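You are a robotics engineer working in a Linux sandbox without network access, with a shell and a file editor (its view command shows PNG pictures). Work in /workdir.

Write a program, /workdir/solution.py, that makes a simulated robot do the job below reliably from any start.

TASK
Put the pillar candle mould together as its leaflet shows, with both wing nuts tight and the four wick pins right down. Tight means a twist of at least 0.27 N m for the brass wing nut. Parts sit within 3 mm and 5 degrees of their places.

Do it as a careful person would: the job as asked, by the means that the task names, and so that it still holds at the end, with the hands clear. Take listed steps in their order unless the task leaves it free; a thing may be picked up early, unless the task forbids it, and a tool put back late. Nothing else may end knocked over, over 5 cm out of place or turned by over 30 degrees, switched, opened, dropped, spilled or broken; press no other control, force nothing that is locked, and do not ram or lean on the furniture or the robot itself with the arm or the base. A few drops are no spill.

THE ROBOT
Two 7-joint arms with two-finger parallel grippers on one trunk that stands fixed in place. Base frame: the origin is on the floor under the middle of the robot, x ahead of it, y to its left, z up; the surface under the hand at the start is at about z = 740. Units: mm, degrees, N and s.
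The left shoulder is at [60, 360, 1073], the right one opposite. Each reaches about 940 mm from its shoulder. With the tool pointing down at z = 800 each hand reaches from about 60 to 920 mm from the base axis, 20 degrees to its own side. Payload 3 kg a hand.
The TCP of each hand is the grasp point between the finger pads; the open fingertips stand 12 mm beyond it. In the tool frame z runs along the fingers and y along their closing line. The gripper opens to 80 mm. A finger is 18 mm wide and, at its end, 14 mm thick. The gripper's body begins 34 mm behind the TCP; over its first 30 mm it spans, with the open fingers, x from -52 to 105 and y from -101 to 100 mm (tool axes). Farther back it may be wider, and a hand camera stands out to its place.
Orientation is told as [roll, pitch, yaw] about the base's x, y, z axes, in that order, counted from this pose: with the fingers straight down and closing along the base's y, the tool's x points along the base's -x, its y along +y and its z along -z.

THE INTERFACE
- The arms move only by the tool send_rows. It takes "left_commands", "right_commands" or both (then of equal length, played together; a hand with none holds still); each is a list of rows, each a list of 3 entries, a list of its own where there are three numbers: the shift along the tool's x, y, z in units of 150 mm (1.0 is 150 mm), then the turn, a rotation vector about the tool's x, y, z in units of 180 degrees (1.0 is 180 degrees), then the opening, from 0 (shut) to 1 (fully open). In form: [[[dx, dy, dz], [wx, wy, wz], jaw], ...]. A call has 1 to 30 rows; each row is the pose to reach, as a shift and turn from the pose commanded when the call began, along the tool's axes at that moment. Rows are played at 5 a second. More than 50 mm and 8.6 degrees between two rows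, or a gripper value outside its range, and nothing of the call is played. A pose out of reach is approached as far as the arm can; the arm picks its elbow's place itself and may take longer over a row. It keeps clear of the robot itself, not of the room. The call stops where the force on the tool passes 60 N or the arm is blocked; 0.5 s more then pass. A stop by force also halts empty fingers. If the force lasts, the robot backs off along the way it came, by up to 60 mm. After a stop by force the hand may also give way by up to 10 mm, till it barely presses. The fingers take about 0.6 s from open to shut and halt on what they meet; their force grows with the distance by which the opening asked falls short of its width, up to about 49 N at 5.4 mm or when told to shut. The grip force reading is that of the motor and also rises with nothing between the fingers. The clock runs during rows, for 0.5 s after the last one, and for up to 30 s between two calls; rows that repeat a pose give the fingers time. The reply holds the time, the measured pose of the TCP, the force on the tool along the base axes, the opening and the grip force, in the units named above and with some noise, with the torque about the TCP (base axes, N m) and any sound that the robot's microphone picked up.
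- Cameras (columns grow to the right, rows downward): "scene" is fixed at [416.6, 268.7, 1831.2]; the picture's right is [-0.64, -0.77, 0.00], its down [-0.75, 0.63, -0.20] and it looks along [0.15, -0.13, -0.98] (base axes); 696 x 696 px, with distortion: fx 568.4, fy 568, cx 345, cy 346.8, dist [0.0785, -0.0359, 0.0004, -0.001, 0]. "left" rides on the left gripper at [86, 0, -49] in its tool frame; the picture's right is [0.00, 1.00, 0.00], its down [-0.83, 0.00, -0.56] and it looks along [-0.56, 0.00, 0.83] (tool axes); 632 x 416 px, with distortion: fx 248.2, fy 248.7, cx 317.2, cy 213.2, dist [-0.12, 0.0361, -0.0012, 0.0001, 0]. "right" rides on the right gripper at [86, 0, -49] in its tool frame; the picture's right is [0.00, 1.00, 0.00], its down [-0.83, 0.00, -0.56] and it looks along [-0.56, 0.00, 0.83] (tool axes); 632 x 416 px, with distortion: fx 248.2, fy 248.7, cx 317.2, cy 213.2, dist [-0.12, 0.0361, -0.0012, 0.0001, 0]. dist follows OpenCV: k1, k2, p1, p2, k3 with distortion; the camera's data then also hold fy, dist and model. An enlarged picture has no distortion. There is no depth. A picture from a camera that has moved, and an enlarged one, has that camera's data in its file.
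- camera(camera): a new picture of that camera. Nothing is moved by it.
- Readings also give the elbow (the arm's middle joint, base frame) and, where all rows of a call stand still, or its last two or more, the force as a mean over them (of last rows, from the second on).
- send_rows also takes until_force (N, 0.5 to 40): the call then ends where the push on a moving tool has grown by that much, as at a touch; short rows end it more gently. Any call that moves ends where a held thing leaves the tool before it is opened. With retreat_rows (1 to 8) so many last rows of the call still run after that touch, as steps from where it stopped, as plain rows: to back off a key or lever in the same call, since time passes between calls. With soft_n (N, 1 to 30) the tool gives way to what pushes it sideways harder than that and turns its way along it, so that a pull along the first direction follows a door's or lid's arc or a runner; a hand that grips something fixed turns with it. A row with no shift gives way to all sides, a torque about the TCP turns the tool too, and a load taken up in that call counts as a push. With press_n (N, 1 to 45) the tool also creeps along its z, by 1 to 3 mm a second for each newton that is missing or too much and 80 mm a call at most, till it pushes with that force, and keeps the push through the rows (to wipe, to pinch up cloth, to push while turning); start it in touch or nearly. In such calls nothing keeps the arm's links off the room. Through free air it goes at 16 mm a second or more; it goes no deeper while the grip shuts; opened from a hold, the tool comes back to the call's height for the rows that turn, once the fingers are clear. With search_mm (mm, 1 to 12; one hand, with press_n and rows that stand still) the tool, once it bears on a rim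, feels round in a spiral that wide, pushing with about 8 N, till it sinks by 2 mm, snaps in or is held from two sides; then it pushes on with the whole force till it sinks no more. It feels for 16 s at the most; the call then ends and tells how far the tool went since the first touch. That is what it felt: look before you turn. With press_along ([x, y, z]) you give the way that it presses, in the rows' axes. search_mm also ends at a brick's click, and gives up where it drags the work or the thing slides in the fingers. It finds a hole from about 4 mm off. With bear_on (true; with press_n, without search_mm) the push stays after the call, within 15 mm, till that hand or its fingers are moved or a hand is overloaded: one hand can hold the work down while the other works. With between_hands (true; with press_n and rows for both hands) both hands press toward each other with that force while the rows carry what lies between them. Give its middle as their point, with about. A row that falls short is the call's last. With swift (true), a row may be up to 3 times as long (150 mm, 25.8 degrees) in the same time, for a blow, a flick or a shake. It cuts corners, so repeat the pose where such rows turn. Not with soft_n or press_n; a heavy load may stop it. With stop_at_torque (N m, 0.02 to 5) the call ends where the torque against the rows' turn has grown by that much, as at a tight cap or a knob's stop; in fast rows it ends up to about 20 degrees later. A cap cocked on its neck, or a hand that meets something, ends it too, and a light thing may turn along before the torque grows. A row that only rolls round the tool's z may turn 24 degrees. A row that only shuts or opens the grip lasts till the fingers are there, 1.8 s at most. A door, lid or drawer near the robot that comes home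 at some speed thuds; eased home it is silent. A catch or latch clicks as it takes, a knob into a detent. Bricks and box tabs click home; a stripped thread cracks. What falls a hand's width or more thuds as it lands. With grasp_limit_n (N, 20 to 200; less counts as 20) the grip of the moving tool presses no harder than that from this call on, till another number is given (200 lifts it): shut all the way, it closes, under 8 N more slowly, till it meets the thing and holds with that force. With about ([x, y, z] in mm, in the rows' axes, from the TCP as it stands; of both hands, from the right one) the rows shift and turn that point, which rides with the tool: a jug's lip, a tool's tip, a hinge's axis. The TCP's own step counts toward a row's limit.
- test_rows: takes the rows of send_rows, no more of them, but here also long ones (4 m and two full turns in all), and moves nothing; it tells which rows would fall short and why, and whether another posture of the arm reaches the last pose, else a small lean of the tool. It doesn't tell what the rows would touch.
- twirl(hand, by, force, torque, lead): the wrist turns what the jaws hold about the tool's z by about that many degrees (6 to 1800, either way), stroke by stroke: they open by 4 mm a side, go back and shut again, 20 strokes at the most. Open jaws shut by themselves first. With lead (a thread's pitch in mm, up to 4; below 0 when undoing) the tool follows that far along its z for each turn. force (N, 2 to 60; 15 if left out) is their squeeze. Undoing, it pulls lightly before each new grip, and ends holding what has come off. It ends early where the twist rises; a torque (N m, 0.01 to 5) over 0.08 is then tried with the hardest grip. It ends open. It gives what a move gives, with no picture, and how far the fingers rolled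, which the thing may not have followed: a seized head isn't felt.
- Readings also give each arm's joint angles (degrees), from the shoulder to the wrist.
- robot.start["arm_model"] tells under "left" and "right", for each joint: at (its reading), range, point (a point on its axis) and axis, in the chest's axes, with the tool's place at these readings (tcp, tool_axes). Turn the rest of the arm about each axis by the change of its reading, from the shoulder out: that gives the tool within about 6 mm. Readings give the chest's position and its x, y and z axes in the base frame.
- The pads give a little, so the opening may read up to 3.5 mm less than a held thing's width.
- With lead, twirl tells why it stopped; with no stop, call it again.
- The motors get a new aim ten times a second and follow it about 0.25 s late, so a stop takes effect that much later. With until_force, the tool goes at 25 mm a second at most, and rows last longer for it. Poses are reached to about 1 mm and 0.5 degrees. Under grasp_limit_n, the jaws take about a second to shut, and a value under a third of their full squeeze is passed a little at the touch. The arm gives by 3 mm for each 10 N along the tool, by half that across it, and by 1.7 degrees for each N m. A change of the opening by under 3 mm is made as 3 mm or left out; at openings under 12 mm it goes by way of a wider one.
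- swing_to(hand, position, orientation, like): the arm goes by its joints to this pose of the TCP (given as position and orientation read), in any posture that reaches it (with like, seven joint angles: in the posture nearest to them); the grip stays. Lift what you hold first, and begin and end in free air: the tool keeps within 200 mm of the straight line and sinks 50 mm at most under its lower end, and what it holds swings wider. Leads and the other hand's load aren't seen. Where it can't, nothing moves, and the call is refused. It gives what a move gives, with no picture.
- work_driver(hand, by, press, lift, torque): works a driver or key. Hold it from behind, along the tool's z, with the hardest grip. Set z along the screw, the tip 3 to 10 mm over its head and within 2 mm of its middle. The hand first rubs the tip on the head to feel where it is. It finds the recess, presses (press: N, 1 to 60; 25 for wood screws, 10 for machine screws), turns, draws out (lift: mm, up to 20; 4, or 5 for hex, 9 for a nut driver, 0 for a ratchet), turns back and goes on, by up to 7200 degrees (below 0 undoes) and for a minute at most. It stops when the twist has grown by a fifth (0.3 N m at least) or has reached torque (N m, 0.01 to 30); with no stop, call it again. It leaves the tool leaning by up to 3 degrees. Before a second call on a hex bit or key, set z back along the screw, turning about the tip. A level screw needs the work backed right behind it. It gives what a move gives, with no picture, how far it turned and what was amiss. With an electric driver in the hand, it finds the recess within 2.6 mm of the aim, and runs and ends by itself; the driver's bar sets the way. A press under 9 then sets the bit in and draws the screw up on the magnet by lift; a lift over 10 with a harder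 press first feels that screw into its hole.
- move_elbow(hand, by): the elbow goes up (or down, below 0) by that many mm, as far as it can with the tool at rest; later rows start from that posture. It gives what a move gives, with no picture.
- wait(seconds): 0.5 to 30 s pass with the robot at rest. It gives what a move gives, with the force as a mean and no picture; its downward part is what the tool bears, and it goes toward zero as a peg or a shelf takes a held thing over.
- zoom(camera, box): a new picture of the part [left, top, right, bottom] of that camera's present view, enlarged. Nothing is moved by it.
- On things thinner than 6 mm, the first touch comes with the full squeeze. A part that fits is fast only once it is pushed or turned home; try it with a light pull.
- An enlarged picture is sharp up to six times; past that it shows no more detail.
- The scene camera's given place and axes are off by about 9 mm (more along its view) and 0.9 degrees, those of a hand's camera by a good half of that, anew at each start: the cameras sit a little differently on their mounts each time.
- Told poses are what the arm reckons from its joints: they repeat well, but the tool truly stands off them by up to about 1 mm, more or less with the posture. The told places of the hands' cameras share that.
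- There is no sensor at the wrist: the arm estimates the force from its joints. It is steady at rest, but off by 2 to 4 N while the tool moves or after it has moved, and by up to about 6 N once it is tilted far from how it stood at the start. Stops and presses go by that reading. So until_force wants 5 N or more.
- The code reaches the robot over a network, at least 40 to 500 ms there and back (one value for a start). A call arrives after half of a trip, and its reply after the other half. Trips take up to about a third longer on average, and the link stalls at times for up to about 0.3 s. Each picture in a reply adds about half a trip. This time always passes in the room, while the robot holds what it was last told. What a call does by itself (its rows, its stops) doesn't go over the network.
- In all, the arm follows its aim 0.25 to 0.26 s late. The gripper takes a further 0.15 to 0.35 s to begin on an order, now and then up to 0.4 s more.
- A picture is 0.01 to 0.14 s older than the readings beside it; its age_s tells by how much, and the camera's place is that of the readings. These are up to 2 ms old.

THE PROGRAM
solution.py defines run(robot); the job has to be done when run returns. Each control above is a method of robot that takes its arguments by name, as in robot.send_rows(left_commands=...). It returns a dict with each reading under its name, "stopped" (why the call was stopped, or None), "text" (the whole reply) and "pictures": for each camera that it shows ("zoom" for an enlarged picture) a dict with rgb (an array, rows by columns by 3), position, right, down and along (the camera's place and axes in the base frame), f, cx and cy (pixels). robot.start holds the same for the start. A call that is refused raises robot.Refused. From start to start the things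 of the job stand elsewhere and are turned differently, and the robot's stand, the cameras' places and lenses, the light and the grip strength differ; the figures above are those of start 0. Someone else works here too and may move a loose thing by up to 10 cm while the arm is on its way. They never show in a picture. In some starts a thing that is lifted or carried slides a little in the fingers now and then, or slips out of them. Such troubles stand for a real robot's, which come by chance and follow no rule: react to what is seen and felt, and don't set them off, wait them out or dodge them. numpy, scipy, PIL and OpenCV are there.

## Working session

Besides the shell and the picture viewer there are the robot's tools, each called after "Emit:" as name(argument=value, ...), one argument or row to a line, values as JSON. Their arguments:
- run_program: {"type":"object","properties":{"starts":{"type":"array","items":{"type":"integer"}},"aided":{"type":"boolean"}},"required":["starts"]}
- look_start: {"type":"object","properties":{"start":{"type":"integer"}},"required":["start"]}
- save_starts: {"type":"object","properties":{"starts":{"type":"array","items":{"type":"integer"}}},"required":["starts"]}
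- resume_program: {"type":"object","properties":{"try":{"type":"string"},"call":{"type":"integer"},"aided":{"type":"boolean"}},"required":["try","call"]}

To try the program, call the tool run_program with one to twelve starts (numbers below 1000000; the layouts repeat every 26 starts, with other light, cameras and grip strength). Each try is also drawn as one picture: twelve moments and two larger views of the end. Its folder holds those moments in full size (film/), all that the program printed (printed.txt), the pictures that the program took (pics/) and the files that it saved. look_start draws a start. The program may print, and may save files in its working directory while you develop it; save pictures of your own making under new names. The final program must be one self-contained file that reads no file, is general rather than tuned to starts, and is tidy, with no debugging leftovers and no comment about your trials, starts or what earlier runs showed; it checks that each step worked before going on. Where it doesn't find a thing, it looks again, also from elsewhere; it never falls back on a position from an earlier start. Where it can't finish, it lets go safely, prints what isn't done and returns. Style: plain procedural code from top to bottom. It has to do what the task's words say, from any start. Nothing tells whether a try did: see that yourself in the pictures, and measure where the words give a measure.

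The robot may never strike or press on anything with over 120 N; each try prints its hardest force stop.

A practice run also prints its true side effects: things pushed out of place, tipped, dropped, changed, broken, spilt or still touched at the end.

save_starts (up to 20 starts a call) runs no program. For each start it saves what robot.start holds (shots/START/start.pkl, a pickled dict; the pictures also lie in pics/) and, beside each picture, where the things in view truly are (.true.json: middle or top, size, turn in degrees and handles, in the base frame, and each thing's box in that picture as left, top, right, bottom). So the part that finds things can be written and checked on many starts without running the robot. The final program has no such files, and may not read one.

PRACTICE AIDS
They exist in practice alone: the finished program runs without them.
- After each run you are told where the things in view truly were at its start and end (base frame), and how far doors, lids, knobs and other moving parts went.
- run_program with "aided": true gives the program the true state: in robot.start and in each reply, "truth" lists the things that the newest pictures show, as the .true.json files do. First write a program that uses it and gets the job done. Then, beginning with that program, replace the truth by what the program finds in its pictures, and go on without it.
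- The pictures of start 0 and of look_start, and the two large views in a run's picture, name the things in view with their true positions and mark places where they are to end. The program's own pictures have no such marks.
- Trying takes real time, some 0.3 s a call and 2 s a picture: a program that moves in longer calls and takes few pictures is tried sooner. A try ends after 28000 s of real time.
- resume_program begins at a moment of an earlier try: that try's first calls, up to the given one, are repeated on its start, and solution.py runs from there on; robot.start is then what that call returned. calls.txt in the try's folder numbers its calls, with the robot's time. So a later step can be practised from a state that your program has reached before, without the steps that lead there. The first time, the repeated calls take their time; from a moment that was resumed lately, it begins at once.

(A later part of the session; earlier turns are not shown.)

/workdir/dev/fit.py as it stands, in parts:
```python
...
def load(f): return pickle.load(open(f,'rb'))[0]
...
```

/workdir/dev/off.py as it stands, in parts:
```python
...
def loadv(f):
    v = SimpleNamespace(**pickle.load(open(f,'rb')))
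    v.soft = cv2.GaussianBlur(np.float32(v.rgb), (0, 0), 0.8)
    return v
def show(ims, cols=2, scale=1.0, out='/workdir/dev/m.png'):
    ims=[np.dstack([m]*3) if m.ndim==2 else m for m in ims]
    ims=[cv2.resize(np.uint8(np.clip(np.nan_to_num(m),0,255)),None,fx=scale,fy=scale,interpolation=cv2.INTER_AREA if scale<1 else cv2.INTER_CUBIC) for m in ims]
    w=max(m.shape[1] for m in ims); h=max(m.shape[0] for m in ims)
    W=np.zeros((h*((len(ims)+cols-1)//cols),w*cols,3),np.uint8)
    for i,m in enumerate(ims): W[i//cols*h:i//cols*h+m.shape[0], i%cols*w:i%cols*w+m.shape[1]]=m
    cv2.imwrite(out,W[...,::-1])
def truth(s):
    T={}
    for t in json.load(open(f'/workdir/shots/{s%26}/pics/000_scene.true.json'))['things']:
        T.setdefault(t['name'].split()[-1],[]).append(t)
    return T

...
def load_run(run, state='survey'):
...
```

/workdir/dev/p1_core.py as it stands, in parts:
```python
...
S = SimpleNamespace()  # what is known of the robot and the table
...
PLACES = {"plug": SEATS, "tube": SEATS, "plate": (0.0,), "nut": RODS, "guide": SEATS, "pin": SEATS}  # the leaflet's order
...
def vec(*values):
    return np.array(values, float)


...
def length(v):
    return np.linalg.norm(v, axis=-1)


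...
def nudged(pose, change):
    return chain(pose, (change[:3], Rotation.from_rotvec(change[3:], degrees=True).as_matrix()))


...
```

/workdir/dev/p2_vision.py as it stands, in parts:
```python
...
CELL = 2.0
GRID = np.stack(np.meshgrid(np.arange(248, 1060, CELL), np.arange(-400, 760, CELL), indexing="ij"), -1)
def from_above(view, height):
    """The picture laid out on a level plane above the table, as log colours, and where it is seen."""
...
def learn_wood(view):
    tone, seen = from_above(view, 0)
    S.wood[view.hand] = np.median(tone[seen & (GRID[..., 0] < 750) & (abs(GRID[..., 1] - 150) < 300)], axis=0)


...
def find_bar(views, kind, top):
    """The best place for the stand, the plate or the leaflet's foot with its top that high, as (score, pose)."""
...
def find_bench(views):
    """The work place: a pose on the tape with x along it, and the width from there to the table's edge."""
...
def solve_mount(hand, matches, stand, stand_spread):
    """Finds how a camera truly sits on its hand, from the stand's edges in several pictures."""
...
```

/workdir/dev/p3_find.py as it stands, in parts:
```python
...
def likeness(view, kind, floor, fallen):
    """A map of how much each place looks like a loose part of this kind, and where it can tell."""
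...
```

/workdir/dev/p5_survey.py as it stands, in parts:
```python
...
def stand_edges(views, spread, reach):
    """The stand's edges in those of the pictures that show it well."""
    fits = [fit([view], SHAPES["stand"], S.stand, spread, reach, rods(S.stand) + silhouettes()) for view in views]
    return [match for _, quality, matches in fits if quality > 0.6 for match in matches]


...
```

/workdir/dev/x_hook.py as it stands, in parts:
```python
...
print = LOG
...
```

Emit:
run_program(
  starts=[3,5,6,7,8,9,11,12,13,14,15,26],
)

```text
start 3: the program ran to its end; ended at 93 s after 56 calls; force stops 0; side effects: none; picture: runs/037_start3/film.png
truly, at the start (base frame, mm): mould stand middle [685.0, 178.0, 787.0], turned -97.0 degrees; red tip plug middle [763.0, 380.0, 741.0], turned 102.0 degrees; mould tube middle [485.0, 147.0, 765.0], turned -155.0 degrees; blue pin guide middle [754.0, -84.0, 738.0], turned -154.0 degrees; wick pin middle [562.0, -181.0, 794.0], turned -94.0 degrees; red tip plug middle [468.0, 290.0, 741.0], turned 174.0 degrees; mould tube middle [660.0, 439.0, 765.0], turned -86.0 degrees; blue pin guide middle [482.0, 70.0, 738.0], turned -29.0 degrees; wick pin middle [604.0, -184.0, 794.0], turned -93.0 degrees; red tip plug middle [551.0, 358.0, 741.0], turned 141.0 degrees; mould tube middle [802.0, 445.0, 765.0], turned 3.0 degrees; blue pin guide middle [587.0, 110.0, 738.0], turned 22.0 degrees; wick pin middle [648.0, -185.0, 794.0], turned -94.0 degrees; red tip plug middle [784.0, 290.0, 741.0], turned -94.0 degrees; mould tube middle [923.0, 385.0, 765.0], turned 46.0 degrees; blue pin guide middle [493.0, 1.0, 738.0], turned 56.0 degrees
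truly, at the end (base frame, mm): mould stand middle [685.0, 178.0, 787.0], turned -97.0 degrees; red tip plug middle [763.0, 380.0, 741.0], turned 102.0 degrees; mould tube middle [485.0, 147.0, 765.0], turned -155.0 degrees; blue pin guide middle [754.0, -84.0, 738.0], turned -154.0 degrees; red tip plug middle [468.0, 290.0, 741.0], turned 174.0 degrees; mould tube middle [660.0, 439.0, 765.0], turned -86.0 degrees; blue pin guide middle [482.0, 70.0, 738.0], turned -29.0 degrees; wick pin middle [604.0, -184.0, 794.0], turned -93.0 degrees; red tip plug middle [551.0, 358.0, 741.0], turned 141.0 degrees; mould tube middle [802.0, 445.0, 765.0], turned 3.0 degrees; blue pin guide middle [587.0, 110.0, 738.0], turned 22.0 degrees; wick pin middle [648.0, -185.0, 794.0], turned -94.0 degrees; red tip plug middle [784.0, 290.0, 741.0], turned -94.0 degrees; mould tube middle [923.0, 385.0, 765.0], turned 46.0 degrees; blue pin guide middle [493.0, 1.0, 738.0], turned 56.0 degrees; pouring plate middle [796.0, 107.0, 747.0], turned -89.0 degrees

start 5: the program ran to its end; ended at 94 s after 56 calls; force stops 0; side effects: none; picture: runs/037_start5/film.png
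truly, at the start (base frame, mm): mould stand middle [609.0, 252.0, 804.0], turned -88.0 degrees; red tip plug middle [395.0, 388.0, 758.0], turned -100.0 degrees; mould tube middle [492.0, 329.0, 782.0], turned 159.0 degrees; blue pin guide middle [332.0, 117.0, 755.0], turned 29.0 degrees; wick pin middle [546.0, -49.0, 811.0], turned -88.0 degrees; red tip plug middle [486.0, 428.0, 758.0], turned -113.0 degrees; mould tube middle [410.0, 582.0, 782.0], turned -115.0 degrees; blue pin guide middle [827.0, 6.0, 755.0], turned -100.0 degrees; wick pin middle [588.0, -48.0, 811.0], turned -88.0 degrees; red tip plug middle [725.0, 510.0, 758.0], turned -2.0 degrees; mould tube middle [816.0, 558.0, 782.0], turned 137.0 degrees; blue pin guide middle [601.0, 65.0, 755.0], turned 11.0 degrees; wick pin middle [632.0, -45.0, 811.0], turned -88.0 degrees; red tip plug middle [621.0, 563.0, 758.0], turned -85.0 degrees; mould tube middle [694.0, 605.0, 782.0], turned 45.0 degrees; blue pin guide middle [507.0, 122.0, 755.0], turned 79.0 degrees
truly, at the end (base frame, mm): mould stand middle [609.0, 252.0, 804.0], turned -88.0 degrees; red tip plug middle [395.0, 388.0, 758.0], turned -100.0 degrees; mould tube middle [492.0, 329.0, 782.0], turned 159.0 degrees; blue pin guide middle [332.0, 117.0, 755.0], turned 29.0 degrees; red tip plug middle [486.0, 428.0, 758.0], turned -113.0 degrees; mould tube middle [410.0, 582.0, 782.0], turned -115.0 degrees; blue pin guide middle [827.0, 6.0, 755.0], turned -100.0 degrees; wick pin middle [588.0, -48.0, 811.0], turned -88.0 degrees; red tip plug middle [725.0, 510.0, 758.0], turned -2.0 degrees; mould tube middle [816.0, 558.0, 782.0], turned 137.0 degrees; blue pin guide middle [601.0, 65.0, 755.0], turned 11.0 degrees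; wick pin middle [632.0, -45.0, 811.0], turned -88.0 degrees; red tip plug middle [621.0, 563.0, 758.0], turned -85.0 degrees; mould tube middle [694.0, 605.0, 782.0], turned 45.0 degrees; blue pin guide middle [507.0, 122.0, 755.0], turned 79.0 degrees; wick pin middle [678.0, -45.0, 811.0], turned -88.0 degrees

start 6: the program ran to its end; ended at 108 s after 56 calls; force stops 0; side effects: none; picture: runs/037_start6/film.png
truly, at the start (base frame, mm): mould stand middle [615.0, 132.0, 788.0], turned -90.0 degrees; red tip plug middle [401.0, 61.0, 743.0], turned -107.0 degrees; mould tube middle [530.0, 408.0, 767.0], turned -115.0 degrees; blue pin guide middle [596.0, -133.0, 739.0], turned 17.0 degrees; wick pin middle [638.0, -249.0, 795.0], turned -76.0 degrees; red tip plug middle [873.0, 443.0, 743.0], turned -149.0 degrees; mould tube middle [684.0, 399.0, 767.0], turned -13.0 degrees; blue pin guide middle [524.0, -40.0, 739.0], turned 115.0 degrees; wick pin middle [678.0, -239.0, 795.0], turned -76.0 degrees; red tip plug middle [373.0, 266.0, 743.0], turned -47.0 degrees; mould tube middle [781.0, 246.0, 767.0], turned -35.0 degrees; blue pin guide middle [689.0, -81.0, 739.0], turned 78.0 degrees; wick pin middle [721.0, -226.0, 795.0], turned -76.0 degrees; red tip plug middle [783.0, 420.0, 743.0], turned -122.0 degrees; mould tube middle [478.0, 310.0, 767.0], turned -161.0 degrees; blue pin guide middle [897.0, -219.0, 739.0], turned -131.0 degrees
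truly, at the end (base frame, mm): mould stand middle [615.0, 132.0, 788.0], turned -90.0 degrees; red tip plug middle [401.0, 61.0, 743.0], turned -107.0 degrees; mould tube middle [530.0, 408.0, 767.0], turned -115.0 degrees; blue pin guide middle [596.0, -133.0, 739.0], turned 17.0 degrees; wick pin middle [638.0, -249.0, 795.0], turned -76.0 degrees; red tip plug middle [873.0, 443.0, 743.0], turned -149.0 degrees; mould tube middle [684.0, 399.0, 767.0], turned -13.0 degrees; blue pin guide middle [524.0, -40.0, 739.0], turned 115.0 degrees; wick pin middle [678.0, -239.0, 795.0], turned -76.0 degrees; red tip plug middle [373.0, 266.0, 743.0], turned -47.0 degrees; mould tube middle [781.0, 246.0, 767.0], turned -35.0 degrees; blue pin guide middle [689.0, -81.0, 739.0], turned 78.0 degrees; wick pin middle [721.0, -226.0, 795.0], turned -76.0 degrees; red tip plug middle [783.0, 420.0, 743.0], turned -122.0 degrees; mould tube middle [478.0, 310.0, 767.0], turned -161.0 degrees; blue pin guide middle [897.0, -219.0, 739.0], turned -131.0 degrees

start 7: the program ran to its end; ended at 86 s after 56 calls; force stops 0; side effects: none; picture: runs/037_start7/film.png
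truly, at the start (base frame, mm): mould stand middle [649.0, 128.0, 802.0], turned -93.0 degrees; red tip plug middle [767.0, 327.0, 756.0], turned -128.0 degrees; mould tube middle [915.0, 372.0, 780.0], turned -44.0 degrees; blue pin guide middle [544.0, -55.0, 752.0], turned 178.0 degrees; wick pin middle [665.0, -153.0, 809.0], turned -127.0 degrees; red tip plug middle [519.0, 121.0, 756.0], turned -80.0 degrees; mould tube middle [659.0, 455.0, 780.0], turned 138.0 degrees; blue pin guide middle [592.0, -165.0, 752.0], turned -16.0 degrees; wick pin middle [698.0, -178.0, 809.0], turned -127.0 degrees; red tip plug middle [575.0, 304.0, 756.0], turned 176.0 degrees; mould tube middle [482.0, 403.0, 780.0], turned -89.0 degrees; blue pin guide middle [422.0, -39.0, 752.0], turned -160.0 degrees; wick pin middle [735.0, -203.0, 809.0], turned -127.0 degrees; red tip plug middle [553.0, 475.0, 756.0], turned 2.0 degrees; mould tube middle [822.0, 410.0, 780.0], turned 108.0 degrees; blue pin guide middle [497.0, -137.0, 752.0], turned -143.0 degrees
truly, at the end (base frame, mm): mould stand middle [649.0, 128.0, 802.0], turned -93.0 degrees; red tip plug middle [767.0, 327.0, 756.0], turned -128.0 degrees; mould tube middle [915.0, 372.0, 780.0], turned -44.0 degrees; blue pin guide middle [544.0, -55.0, 752.0], turned 178.0 degrees; wick pin middle [665.0, -153.0, 809.0], turned -127.0 degrees; red tip plug middle [519.0, 121.0, 756.0], turned -80.0 degrees; mould tube middle [659.0, 455.0, 780.0], turned 138.0 degrees; wick pin middle [698.0, -178.0, 809.0], turned -127.0 degrees; red tip plug middle [575.0, 304.0, 756.0], turned 176.0 degrees; mould tube middle [482.0, 403.0, 780.0], turned -89.0 degrees; blue pin guide middle [422.0, -39.0, 752.0], turned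 -160.0 degrees; wick pin middle [735.0, -203.0, 809.0], turned -127.0 degrees; red tip plug middle [553.0, 475.0, 756.0], turned 2.0 degrees; mould tube middle [822.0, 410.0, 780.0], turned 108.0 degrees; blue pin guide middle [497.0, -137.0, 752.0], turned -143.0 degrees; wick pin middle [770.0, -232.0, 809.0], turned -127.0 degrees

start 8: the program ran to its end; ended at 85 s after 56 calls; force stops 0; side effects: none; picture: runs/037_start8/film.png
truly, at the start (base frame, mm): mould stand middle [699.0, 133.0, 797.0], turned -95.0 degrees; red tip plug middle [602.0, 457.0, 751.0], turned 21.0 degrees; mould tube middle [545.0, 243.0, 775.0], turned -12.0 degrees; blue pin guide middle [525.0, 0.0, 748.0], turned 39.0 degrees; wick pin middle [694.0, -121.0, 804.0], turned -101.0 degrees; red tip plug middle [813.0, 479.0, 751.0], turned 4.0 degrees; mould tube middle [563.0, 382.0, 775.0], turned -179.0 degrees; blue pin guide middle [809.0, -44.0, 748.0], turned -62.0 degrees; wick pin middle [735.0, -129.0, 804.0], turned -101.0 degrees; red tip plug middle [755.0, 345.0, 751.0], turned 102.0 degrees; mould tube middle [688.0, 451.0, 775.0], turned -3.0 degrees; blue pin guide middle [595.0, -33.0, 748.0], turned -104.0 degrees; wick pin middle [778.0, -136.0, 804.0], turned -101.0 degrees; red tip plug middle [834.0, 349.0, 751.0], turned -93.0 degrees; mould tube middle [907.0, 450.0, 775.0], turned 54.0 degrees; blue pin guide middle [893.0, -173.0, 748.0], turned -58.0 degrees
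truly, at the end (base frame, mm): mould stand middle [699.0, 133.0, 797.0], turned -95.0 degrees; red tip plug middle [602.0, 457.0, 751.0], turned 21.0 degrees; mould tube middle [545.0, 243.0, 775.0], turned -12.0 degrees; blue pin guide middle [525.0, 0.0, 748.0], turned 39.0 degrees; wick pin middle [694.0, -121.0, 804.0], turned -101.0 degrees; red tip plug middle [813.0, 479.0, 751.0], turned 4.0 degrees; mould tube middle [563.0, 382.0, 775.0], turned -179.0 degrees; blue pin guide middle [809.0, -44.0, 748.0], turned -62.0 degrees; wick pin middle [735.0, -129.0, 804.0], turned -101.0 degrees; red tip plug middle [755.0, 345.0, 751.0], turned 102.0 degrees; mould tube middle [688.0, 451.0, 775.0], turned -3.0 degrees; blue pin guide middle [595.0, -33.0, 748.0], turned -104.0 degrees; wick pin middle [778.0, -136.0, 804.0], turned -101.0 degrees; red tip plug middle [834.0, 349.0, 751.0], turned -93.0 degrees; mould tube middle [907.0, 450.0, 775.0], turned 54.0 degrees; blue pin guide middle [893.0, -173.0, 748.0], turned -58.0 degrees

start 9: the program ran to its end; ended at 108 s after 56 calls; force stops 0; side effects: none; picture: runs/037_start9/film.png
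truly, at the start (base frame, mm): mould stand middle [657.0, 150.0, 792.0], turned -98.0 degrees; red tip plug middle [454.0, 288.0, 746.0], turned -75.0 degrees; mould tube middle [487.0, 119.0, 770.0], turned 139.0 degrees; blue pin guide middle [556.0, -108.0, 742.0], turned -138.0 degrees; wick pin middle [698.0, -142.0, 799.0], turned -93.0 degrees; red tip plug middle [583.0, 453.0, 746.0], turned 42.0 degrees; mould tube middle [584.0, 377.0, 770.0], turned -70.0 degrees; blue pin guide middle [557.0, -14.0, 742.0], turned -95.0 degrees; wick pin middle [740.0, -144.0, 799.0], turned -93.0 degrees; red tip plug middle [433.0, 365.0, 746.0], turned -82.0 degrees; mould tube middle [671.0, 447.0, 770.0], turned -155.0 degrees; blue pin guide middle [783.0, -258.0, 742.0], turned 114.0 degrees; wick pin middle [784.0, -145.0, 799.0], turned -93.0 degrees; red tip plug middle [669.0, 363.0, 746.0], turned -169.0 degrees; mould tube middle [786.0, 336.0, 770.0], turned -82.0 degrees; blue pin guide middle [440.0, -188.0, 742.0], turned 96.0 degrees
truly, at the end (base frame, mm): mould stand middle [657.0, 150.0, 792.0], turned -98.0 degrees; red tip plug middle [454.0, 288.0, 746.0], turned -75.0 degrees; mould tube middle [487.0, 119.0, 770.0], turned 139.0 degrees; blue pin guide middle [556.0, -108.0, 742.0], turned -138.0 degrees; red tip plug middle [583.0, 453.0, 746.0], turned 42.0 degrees; mould tube middle [584.0, 377.0, 770.0], turned -70.0 degrees; blue pin guide middle [557.0, -14.0, 742.0], turned -95.0 degrees; red tip plug middle [433.0, 365.0, 746.0], turned -82.0 degrees; mould tube middle [671.0, 447.0, 770.0], turned -155.0 degrees; red tip plug middle [669.0, 363.0, 746.0], turned -169.0 degrees; mould tube middle [786.0, 336.0, 770.0], turned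 -82.0 degrees; wick pin middle [829.0, -148.0, 799.0], turned -93.0 degrees; pouring plate middle [776.0, 59.0, 751.0], turned -84.0 degrees; brass wing nut middle [566.0, 167.0, 746.0], turned -63.0 degrees; brass wing nut middle [409.0, -55.0, 743.0], turned 167.0 degrees; plate rest middle [776.0, 59.0, 741.0], turned -84.0 degrees

start 11: the program crashed; ended at 85 s after 48 calls; force stops 0; side effects: none; picture: runs/037_start11/film.png
truly, at the start (base frame, mm): mould stand middle [690.0, 191.0, 791.0], turned -87.0 degrees; red tip plug middle [571.0, 230.0, 745.0], turned 149.0 degrees; mould tube middle [582.0, 429.0, 769.0], turned 40.0 degrees; blue pin guide middle [864.0, -30.0, 742.0], turned 110.0 degrees; wick pin middle [632.0, -77.0, 798.0], turned -80.0 degrees; red tip plug middle [412.0, 379.0, 745.0], turned 7.0 degrees; mould tube middle [805.0, 499.0, 769.0], turned 162.0 degrees; blue pin guide middle [746.0, 10.0, 742.0], turned 179.0 degrees; wick pin middle [673.0, -70.0, 798.0], turned -80.0 degrees; red tip plug middle [579.0, 342.0, 745.0], turned -27.0 degrees; mould tube middle [605.0, 504.0, 769.0], turned 160.0 degrees; blue pin guide middle [553.0, -126.0, 742.0], turned 44.0 degrees; wick pin middle [716.0, -61.0, 798.0], turned -80.0 degrees; red tip plug middle [832.0, 412.0, 745.0], turned -116.0 degrees; mould tube middle [765.0, 342.0, 769.0], turned 175.0 degrees; blue pin guide middle [837.0, -133.0, 742.0], turned 164.0 degrees
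truly, at the end (base frame, mm): mould stand middle [690.0, 191.0, 791.0], turned -87.0 degrees; red tip plug middle [571.0, 230.0, 745.0], turned 149.0 degrees; mould tube middle [582.0, 429.0, 769.0], turned 40.0 degrees; blue pin guide middle [864.0, -30.0, 742.0], turned 110.0 degrees; wick pin middle [632.0, -77.0, 798.0], turned -80.0 degrees; red tip plug middle [412.0, 379.0, 745.0], turned 7.0 degrees; mould tube middle [805.0, 499.0, 769.0], turned 162.0 degrees; blue pin guide middle [746.0, 10.0, 742.0], turned 179.0 degrees; wick pin middle [673.0, -70.0, 798.0], turned -80.0 degrees; red tip plug middle [579.0, 342.0, 745.0], turned -27.0 degrees; mould tube middle [605.0, 504.0, 769.0], turned 160.0 degrees; blue pin guide middle [553.0, -126.0, 742.0], turned 44.0 degrees; wick pin middle [716.0, -61.0, 798.0], turned -80.0 degrees; red tip plug middle [832.0, 412.0, 745.0], turned -116.0 degrees; mould tube middle [765.0, 342.0, 769.0], turned 175.0 degrees; blue pin guide middle [837.0, -133.0, 742.0], turned 164.0 degrees
Traceback (most recent call last):
  File "solution.py", line 1536, in run
    survey()
    ~~~~~~^^
  File "solution.py", line 854, in survey
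    return calibrate_right()
  File "solution.py", line 1495, in g
    r = f(*a, **k)
  File "solution.py", line 796, in calibrate_right
    travel("right", vantage.position, vantage.attitude)
    ~~~~~~^^^^^^^^^^^^^^^^^^^^^^^^^^^^^^^^^^^^^^^^^^^^^
  File "solution.py", line 710, in travel
    go(hand, place, turned)
    ~~^^^^^^^^^^^^^^^^^^^^^
  File "solution.py", line 741, in go
    raise Trouble("the arm stopped on its way: " + stopped)
<run_path>.Trouble: the arm stopped on its way: fell short

start 12: the program ran to its end; ended at 103 s after 59 calls; force stops 0; side effects: none; picture: runs/037_start12/film.png
truly, at the start (base frame, mm): mould stand middle [644.0, 312.0, 801.0], turned -79.0 degrees; red tip plug middle [639.0, 528.0, 756.0], turned -21.0 degrees; mould tube middle [580.0, 603.0, 780.0], turned -174.0 degrees; blue pin guide middle [511.0, 286.0, 752.0], turned -76.0 degrees; wick pin middle [566.0, -34.0, 809.0], turned -89.0 degrees; red tip plug middle [451.0, 551.0, 756.0], turned -95.0 degrees; mould tube middle [444.0, 406.0, 780.0], turned -123.0 degrees; blue pin guide middle [576.0, 104.0, 752.0], turned -125.0 degrees; wick pin middle [608.0, -33.0, 809.0], turned -89.0 degrees; red tip plug middle [880.0, 636.0, 756.0], turned -85.0 degrees; mould tube middle [738.0, 591.0, 780.0], turned 76.0 degrees; blue pin guide middle [487.0, 191.0, 752.0], turned -92.0 degrees; wick pin middle [652.0, -31.0, 809.0], turned -89.0 degrees; red tip plug middle [544.0, 509.0, 756.0], turned 159.0 degrees; mould tube middle [805.0, 591.0, 780.0], turned -81.0 degrees; blue pin guide middle [757.0, 96.0, 752.0], turned 37.0 degrees
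truly, at the end (base frame, mm): mould stand middle [644.0, 312.0, 801.0], turned -79.0 degrees; red tip plug middle [639.0, 528.0, 756.0], turned -21.0 degrees; mould tube middle [580.0, 603.0, 780.0], turned -174.0 degrees; blue pin guide middle [511.0, 286.0, 752.0], turned -76.0 degrees; wick pin middle [566.0, -34.0, 809.0], turned -89.0 degrees; red tip plug middle [451.0, 551.0, 756.0], turned -95.0 degrees; mould tube middle [444.0, 406.0, 780.0], turned -123.0 degrees; blue pin guide middle [576.0, 104.0, 752.0], turned -125.0 degrees; wick pin middle [608.0, -33.0, 809.0], turned -89.0 degrees; red tip plug middle [880.0, 636.0, 756.0], turned -85.0 degrees; mould tube middle [738.0, 591.0, 780.0], turned 76.0 degrees; blue pin guide middle [487.0, 191.0, 752.0], turned -92.0 degrees; wick pin middle [652.0, -31.0, 809.0], turned -89.0 degrees; red tip plug middle [544.0, 509.0, 756.0], turned 159.0 degrees; mould tube middle [805.0, 591.0, 780.0], turned -81.0 degrees; blue pin guide middle [757.0, 96.0, 752.0], turned 37.0 degrees

start 13: the program crashed; ended at 109 s after 62 calls; force stops 0; side effects: none; picture: runs/037_start13/film.png
truly, at the start (base frame, mm): mould stand middle [621.0, 102.0, 804.0], turned -85.0 degrees; red tip plug middle [436.0, 380.0, 758.0], turned -63.0 degrees; mould tube middle [526.0, 347.0, 782.0], turned -3.0 degrees; blue pin guide middle [808.0, -173.0, 754.0], turned 16.0 degrees; wick pin middle [622.0, -108.0, 811.0], turned -87.0 degrees; red tip plug middle [476.0, 145.0, 758.0], turned -72.0 degrees; mould tube middle [411.0, 280.0, 782.0], turned -54.0 degrees; blue pin guide middle [527.0, -71.0, 754.0], turned -137.0 degrees; wick pin middle [664.0, -105.0, 811.0], turned -87.0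 degrees; red tip plug middle [770.0, 338.0, 758.0], turned -84.0 degrees; mould tube middle [661.0, 389.0, 782.0], turned -95.0 degrees; blue pin guide middle [612.0, -256.0, 754.0], turned 85.0 degrees; wick pin middle [708.0, -101.0, 811.0], turned -87.0 degrees; red tip plug middle [665.0, 308.0, 758.0], turned -165.0 degrees; mould tube middle [858.0, 319.0, 782.0], turned -13.0 degrees; blue pin guide middle [430.0, -137.0, 754.0], turned 180.0 degrees
truly, at the end (base frame, mm): mould stand middle [621.0, 102.0, 804.0], turned -85.0 degrees; red tip plug middle [436.0, 380.0, 758.0], turned -63.0 degrees; blue pin guide middle [808.0, -173.0, 754.0], turned 16.0 degrees; wick pin middle [622.0, -108.0, 811.0], turned -87.0 degrees; red tip plug middle [476.0, 145.0, 758.0], turned -72.0 degrees; mould tube middle [411.0, 280.0, 782.0], turned -54.0 degrees; blue pin guide middle [527.0, -71.0, 754.0], turned -137.0 degrees; wick pin middle [664.0, -105.0, 811.0], turned -87.0 degrees; red tip plug middle [770.0, 338.0, 758.0], turned -84.0 degrees; mould tube middle [661.0, 389.0, 782.0], turned -95.0 degrees; blue pin guide middle [612.0, -256.0, 754.0], turned 85.0 degrees; wick pin middle [708.0, -101.0, 811.0], turned -87.0 degrees; red tip plug middle [665.0, 308.0, 758.0], turned -165.0 degrees; mould tube middle [858.0, 319.0, 782.0], turned -13.0 degrees; blue pin guide middle [430.0, -137.0, 754.0], turned 180.0 degrees; wick pin middle [754.0, -101.0, 811.0], turned -87.0 degrees
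Traceback (most recent call last):
  File "solution.py", line 1536, in run
    survey()
    ~~~~~~^^
  File "solution.py", line 833, in survey
    views += look_round(shift)
             ~~~~~~~~~~^^^^^^^
  File "solution.py", line 748, in look_round
    go("left", vec(*position) + shift, attitude)
    ~~^^^^^^^^^^^^^^^^^^^^^^^^^^^^^^^^^^^^^^^^^^
  File "solution.py", line 741, in go
    raise Trouble("the arm stopped on its way: " + stopped)
<run_path>.Trouble: the arm stopped on its way: fell short

start 14: the program ran to its end; ended at 103 s after 67 calls; force stops 0; side effects: none; picture: runs/037_start14/film.png
truly, at the start (base frame, mm): mould stand middle [672.0, 190.0, 788.0], turned -94.0 degrees; red tip plug middle [497.0, 286.0, 742.0], turned 43.0 degrees; mould tube middle [628.0, 424.0, 766.0], turned 104.0 degrees; blue pin guide middle [563.0, 93.0, 739.0], turned 162.0 degrees; wick pin middle [682.0, -93.0, 795.0], turned -105.0 degrees; red tip plug middle [507.0, 391.0, 742.0], turned -120.0 degrees; mould tube middle [793.0, 380.0, 766.0], turned -137.0 degrees; blue pin guide middle [479.0, 127.0, 739.0], turned 19.0 degrees; wick pin middle [722.0, -104.0, 795.0], turned -105.0 degrees; red tip plug middle [750.0, 478.0, 742.0], turned -14.0 degrees; mould tube middle [951.0, 448.0, 766.0], turned -178.0 degrees; blue pin guide middle [669.0, -21.0, 739.0], turned -135.0 degrees; wick pin middle [765.0, -114.0, 795.0], turned -105.0 degrees; red tip plug middle [828.0, 458.0, 742.0], turned 112.0 degrees; mould tube middle [436.0, 382.0, 766.0], turned 92.0 degrees; blue pin guide middle [564.0, -145.0, 739.0], turned 122.0 degrees
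truly, at the end (base frame, mm): mould stand middle [672.0, 190.0, 788.0], turned -94.0 degrees; red tip plug middle [497.0, 286.0, 742.0], turned 43.0 degrees; mould tube middle [628.0, 424.0, 766.0], turned 104.0 degrees; blue pin guide middle [563.0, 93.0, 739.0], turned 162.0 degrees; wick pin middle [682.0, -93.0, 795.0], turned -105.0 degrees; red tip plug middle [507.0, 391.0, 742.0], turned -120.0 degrees; mould tube middle [793.0, 380.0, 766.0], turned -137.0 degrees; blue pin guide middle [479.0, 127.0, 739.0], turned 19.0 degrees; wick pin middle [722.0, -104.0, 795.0], turned -105.0 degrees; red tip plug middle [750.0, 478.0, 742.0], turned -14.0 degrees; mould tube middle [951.0, 448.0, 766.0], turned -178.0 degrees; blue pin guide middle [669.0, -21.0, 739.0], turned -135.0 degrees; wick pin middle [765.0, -114.0, 795.0], turned -105.0 degrees; red tip plug middle [828.0, 458.0, 742.0], turned 112.0 degrees; mould tube middle [436.0, 382.0, 766.0], turned 92.0 degrees; blue pin guide middle [564.0, -145.0, 739.0], turned 122.0 degrees

start 15: the program ran to its end; ended at 82 s after 56 calls; force stops 0; side effects: none; picture: runs/037_start15/film.png
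truly, at the start (base frame, mm): mould stand middle [640.0, 146.0, 806.0], turned -92.0 degrees; red tip plug middle [401.0, 309.0, 760.0], turned 0.0 degrees; mould tube middle [487.0, 266.0, 784.0], turned 120.0 degrees; blue pin guide middle [889.0, -137.0, 756.0], turned -84.0 degrees; wick pin middle [681.0, -147.0, 813.0], turned -86.0 degrees; red tip plug middle [608.0, 347.0, 760.0], turned 141.0 degrees; mould tube middle [615.0, 428.0, 784.0], turned -35.0 degrees; blue pin guide middle [419.0, 206.0, 756.0], turned -77.0 degrees; wick pin middle [723.0, -145.0, 813.0], turned -86.0 degrees; red tip plug middle [941.0, 421.0, 760.0], turned -152.0 degrees; mould tube middle [714.0, 443.0, 784.0], turned -99.0 degrees; blue pin guide middle [489.0, 40.0, 756.0], turned -152.0 degrees; wick pin middle [767.0, -140.0, 813.0], turned -86.0 degrees; red tip plug middle [706.0, 352.0, 760.0], turned 45.0 degrees; mould tube middle [814.0, 417.0, 784.0], turned -87.0 degrees; blue pin guide middle [590.0, -157.0, 756.0], turned -10.0 degrees
truly, at the end (base frame, mm): mould stand middle [640.0, 146.0, 806.0], turned -92.0 degrees; red tip plug middle [401.0, 309.0, 760.0], turned 0.0 degrees; mould tube middle [487.0, 266.0, 784.0], turned 120.0 degrees; red tip plug middle [608.0, 347.0, 760.0], turned 141.0 degrees; mould tube middle [615.0, 428.0, 784.0], turned -35.0 degrees; blue pin guide middle [419.0, 206.0, 756.0], turned -77.0 degrees; red tip plug middle [941.0, 421.0, 760.0], turned -152.0 degrees; mould tube middle [714.0, 443.0, 784.0], turned -99.0 degrees; blue pin guide middle [489.0, 40.0, 756.0], turned -152.0 degrees; red tip plug middle [706.0, 352.0, 760.0], turned 45.0 degrees; mould tube middle [814.0, 417.0, 784.0], turned -87.0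 degrees; pouring plate middle [793.0, 175.0, 765.0], turned -94.0 degrees; brass wing nut middle [563.0, 119.0, 757.0], turned 70.0 degrees; brass wing nut middle [556.0, 28.0, 757.0], turned 70.0 degrees; plate rest middle [793.0, 175.0, 755.0], turned -94.0 degrees; pin rack middle [746.0, -142.0, 769.0], turned -86.0 degrees

start 26: the program ran to its end; ended at 86 s after 56 calls; force stops 0; side effects: none; picture: runs/037_start26/film.png
truly, at the start (base frame, mm): mould stand middle [670.0, 136.0, 796.0], turned -99.0 degrees; red tip plug middle [702.0, 510.0, 751.0], turned -131.0 degrees; mould tube middle [613.0, 506.0, 775.0], turned 60.0 degrees; blue pin guide middle [836.0, -110.0, 747.0], turned 60.0 degrees; wick pin middle [545.0, -138.0, 803.0], turned -65.0 degrees; red tip plug middle [764.0, 389.0, 751.0], turned 11.0 degrees; mould tube middle [509.0, 323.0, 775.0], turned 128.0 degrees; blue pin guide middle [551.0, 118.0, 747.0], turned 159.0 degrees; wick pin middle [583.0, -120.0, 803.0], turned -65.0 degrees; red tip plug middle [680.0, 358.0, 751.0], turned 70.0 degrees; mould tube middle [398.0, 386.0, 775.0], turned -179.0 degrees; blue pin guide middle [461.0, 66.0, 747.0], turned -54.0 degrees; wick pin middle [622.0, -100.0, 803.0], turned -65.0 degrees; red tip plug middle [842.0, 418.0, 751.0], turned -108.0 degrees; mould tube middle [907.0, 491.0, 775.0], turned 88.0 degrees; blue pin guide middle [586.0, 221.0, 747.0], turned 168.0 degrees
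truly, at the end (base frame, mm): mould stand middle [670.0, 136.0, 796.0], turned -99.0 degrees; red tip plug middle [702.0, 510.0, 751.0], turned -131.0 degrees; mould tube middle [613.0, 506.0, 775.0], turned 60.0 degrees; red tip plug middle [764.0, 389.0, 751.0], turned 11.0 degrees; mould tube middle [509.0, 323.0, 775.0], turned 128.0 degrees; blue pin guide middle [551.0, 118.0, 747.0], turned 159.0 degrees; red tip plug middle [680.0, 358.0, 751.0], turned 70.0 degrees; mould tube middle [398.0, 386.0, 775.0], turned -179.0 degrees; blue pin guide middle [461.0, 66.0, 747.0], turned -54.0 degrees; red tip plug middle [842.0, 418.0, 751.0], turned -108.0 degrees; mould tube middle [907.0, 491.0, 775.0], turned 88.0 degrees; blue pin guide middle [586.0, 221.0, 747.0], turned 168.0 degrees; pouring plate middle [800.0, 86.0, 756.0], turned -94.0 degrees; brass wing nut middle [496.0, 239.0, 747.0], turned -167.0 degrees; brass wing nut middle [495.0, 186.0, 747.0], turned 138.0 degrees; plate rest middle [800.0, 86.0, 746.0], turned -94.0 degrees
```

```bash
cd /workdir/dev && cat > t13.py <<'E'
exec(open('/workdir/dev/off.py').read())
import re
for s in (3,5,6,7,8,9,11,12,13,14,15,26):
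    L=open(f'/workdir/runs/037_start{s}/log.txt').read(); T=truth(s); out=[]
    for m in re.finditer(r'SCORE (\w+) (.*)',L):
        k,r=m.groups()
        if k in ('stand','plate'): out.append(f'{k} {float(r.split()[0]):.2f}'); continue
        r=eval(r); n=len(PLACES[k]); tp=np.array([t.get('middle',t.get('top'))[:2] for t in T.get(k,[])]).reshape(-1,2)
        miss=[p.tolist() for p in tp if min([length(p-q) for _,q in r[:n]]+[99])>6]
        out.append(f"{k} {r[n-1][0] if len(r)>=n else None}/{r[n][0] if len(r)>n else ''} {miss or ''}")
    print(s,'|'.join(out))
E
python3 t13.py; tail -4 ../runs/037_start11/log.txt | cut -c1-220; tail -5 ../runs/037_start13/log.txt | cut -c1-220
```

```text
calibrate_right 
    l 6r e[0.01 1.91 0.2 ] p[ 689.8  192.9 1100.2] a[ 3.1  0.2 -0.2] F[-1.1 -0.1  1. ] Tz-0.04 o80.1 g0.0 q[ 28  18 -16  90   5  72  14] E-19 t77.1 T62 c7   
    l 12r e[-0.2  0.7 -1.4] p[ 379.8  520.7 1098.6] a[0.3 0.  0.2] F[ 1.4 -1.1  1.3] Tz0.08 o80.1 g0.1 q[ 10 -42 -31 147 -21  71  -7] E130 t80.4 T64 c7   
    r 17r e[-13.22 -25.04  -1.86] p[ 685.5   85.2 1098.1] a[-8.2  0.1  0.1] F[-0.7 -0.2  1.7] Tz0.13 o80.1 g0.1 q[ 31  55  13  29 -11  95  46] E-8 t84.6 T67 c7   
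SCORE plate 0.8206834197044373 [725.  117.  759.5]
    l 5r e[ 0.7  0.4 -0.2] p[ 580.7  100.4 1079.8] a[-0.1  15.3   0.19] F[-1.   1.8  0.4] Tz0.04 o80.1 g0.1 q[ 40  14 -18  96  10  83  19] E-13 t99.9 T76 c12   
    l 7r e[ 0.5  0.  -0.1] p[ 560.5  330.  1059.9] a[-0.1  14.9  -0.09] F[0.4 1.  1.8] Tz0.08 o80.1 g0.1 q[ 29   1 -26 116   1  77   2] E-4 t102.7 T79 c12   
    l 6r e[ 0.  -0.1  0.2] p[ 770.   329.9 1060.2] a[-0.1 10.1 -0. ] F[-1.6  0.3  0.8] Tz-0.07 o80.1 g0.0 q[ 17  43 -26  58  17  92  -5] E-35 t105.4 T80 c12   
    l 9r e[ 8.2 60.2 -0.6] p[ 728.2   40.2 1059.4] a[-16.7   9.9   0. ] F[-0.8  1.9  1.6] Tz-0.02 o80.1 g0.1 q[ 29  58 -16  27  14 104   5] E23 t108.7 T83 c12   Traceback (most recent call last):
  File "/workdir/dev/t13.py", line 8, in <module>
    r=eval(r); n=len(PLACES[k]); tp=np.array([t.get('middle',t.get('top'))[:2] for t in T.get(k,[])]).reshape(-1,2)
                                              ~~~~~~~~~~~~~~~~~~~~~~~~~~~~^^^^
TypeError: 'NoneType' object is not subscriptable
```

```bash
cd /workdir/dev && python3 -c "
import json;print(json.load(open('/workdir/shots/3/pics/000_scene.true.json'))['things'][1])"
```

```text
{'name': 'red tip plug', 'centre': [763.0, 380.0, 741.0], 'size': [46.0, 46.0, 22.0], 'yaw': 102.0, 'tilt': 0, 'foot_top_z': [730.0, 752.0], 'box': [162, 487, 198, 522]}
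```

```bash
cd /workdir/dev && sed -i "s/t.get('middle',t.get('top'))/t['centre']/" t13.py && python3 t13.py
```

```text
3 stand 0.85|plug 0.93/ |tube 0.55/ |nut 0.85/0.61 |guide 0.9/ |pin 0.74/0.47 |plate 0.76
5 stand 0.75|plug 1.0/ |tube 0.67/ |nut 1.0/0.25 |guide 0.67/ |pin 0.41/0.3 |plate 0.80
6 stand 0.79|plug 0.98/ |tube 0.98/ |nut 1.0/0.24 |guide 0.53/ |pin 0.58/0.4 |plate 0.76
7 stand 0.83|plug 1.0/ |tube 0.67/ |nut 1.0/0.33 |guide 0.99/ |pin 0.4/ |plate 0.82
8 stand 0.81|plug 0.99/ |tube 0.67/ |nut 1.0/0.47 |guide 0.58/ |pin 0.47/0.46 |plate 0.83
9 stand 0.84|plug 0.98/ |tube 0.9/0.16 |nut 0.93/0.67 |guide 0.84/ |pin 0.6/0.5 |plate 0.82
11 stand 0.85|plug 1.0/ |tube 1.0/ |nut 1.0/0.25 |guide 0.79/ |pin 0.86/ |plate 0.81
12 stand 0.74|plug 0.66/ |tube 0.67/ |nut 0.99/ |guide 0.99/0.27 |pin 0.78/0.28 |plate 0.65
13 stand 0.81|plug 0.94/ |tube 0.97/0.17 |nut 1.0/0.54 |guide 0.71/ |pin None/ |plate 0.82|plug 0.95/ |tube 0.97/ |nut 1.0/0.58 |guide 0.71/ |pin None/ |plate 0.82
14 stand 0.82|plug 0.84/ |tube 0.67/0.2 |nut 1.0/0.51 |guide 0.77/ |pin None/ |plate 0.81|plug 0.87/ |tube 1.0/ |nut 1.0/0.57 |guide 0.77/ |pin 0.4/0.38 |plate 0.81
15 stand 0.67|plug 0.67/ |tube 1.0/ |nut 1.0/0.43 |guide 0.95/ |pin 0.45/0.43 |plate 0.79
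26 stand 0.90|plug 0.99/ |tube 0.67/ |nut 1.0/0.64 |guide 0.97/ |pin 0.97/ |plate 0.84
```

```bash
cd /workdir/dev && cat >> off.py <<'E'
RUNS={s:f'037_start{s}' for s in (3,5,6,7,8,9,12,14,15,26)}; RUNS.update({s:f'036_start{s}' for s in (1,2,4,10)})
def survey_of(s):
    if s in RUNS: return load_run(RUNS[s],'plug' if RUNS[s][:3]=='036' else 'end')(0,4)
    load_run('037_start3','end'); S.parts=[]; S.table=truth(s)['plug'][0]['foot_top_z'][0]
    V=[loadv(f'/workdir/runs/037_start{s}/v{i:03d}.pkl') for i in range(17)]
    learn_wood(V[0]); S.bench,S.bench_width=find_bench(V[:5]); S.stand=find_bar(V[:5],'stand',16)[1]
    S.stand=solve_mount('left',stand_edges(V,(10,10,10,.7,.7,3),25),S.stand,vec(30,30,0.01,5))
    for v in V: v.eye=nudged(v.told,S.mount_error['left'])
    S.bench,S.bench_width=find_bench(V[:5])
    return V[:5]
E
cat > t14.py <<'E'
exec(open('/workdir/dev/off.py').read())
ims=[]
for s in (13,14,7,5):
    vs=survey_of(s); c=np.array(truth(s)['pin'][1]['centre'][:2])+(20,0)
    i,j=np.int32((c-GRID[0,0])/CELL)
    for v in (vs[0],vs[3],vs[4]):
        tone,seen=from_above(v,113); im=(np.exp(tone)-12)*np.where(seen,1,0.5)[...,None]
        sc,ok=likeness(v,'pin',0,False)
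        ims+=[im[i-55:i+55,j-40:j+40],(sc*ok)[i-55:i+55,j-40:j+40]*255]
show(ims,12,1.6)
E
python3 t14.py
```

```text
(no output)
```

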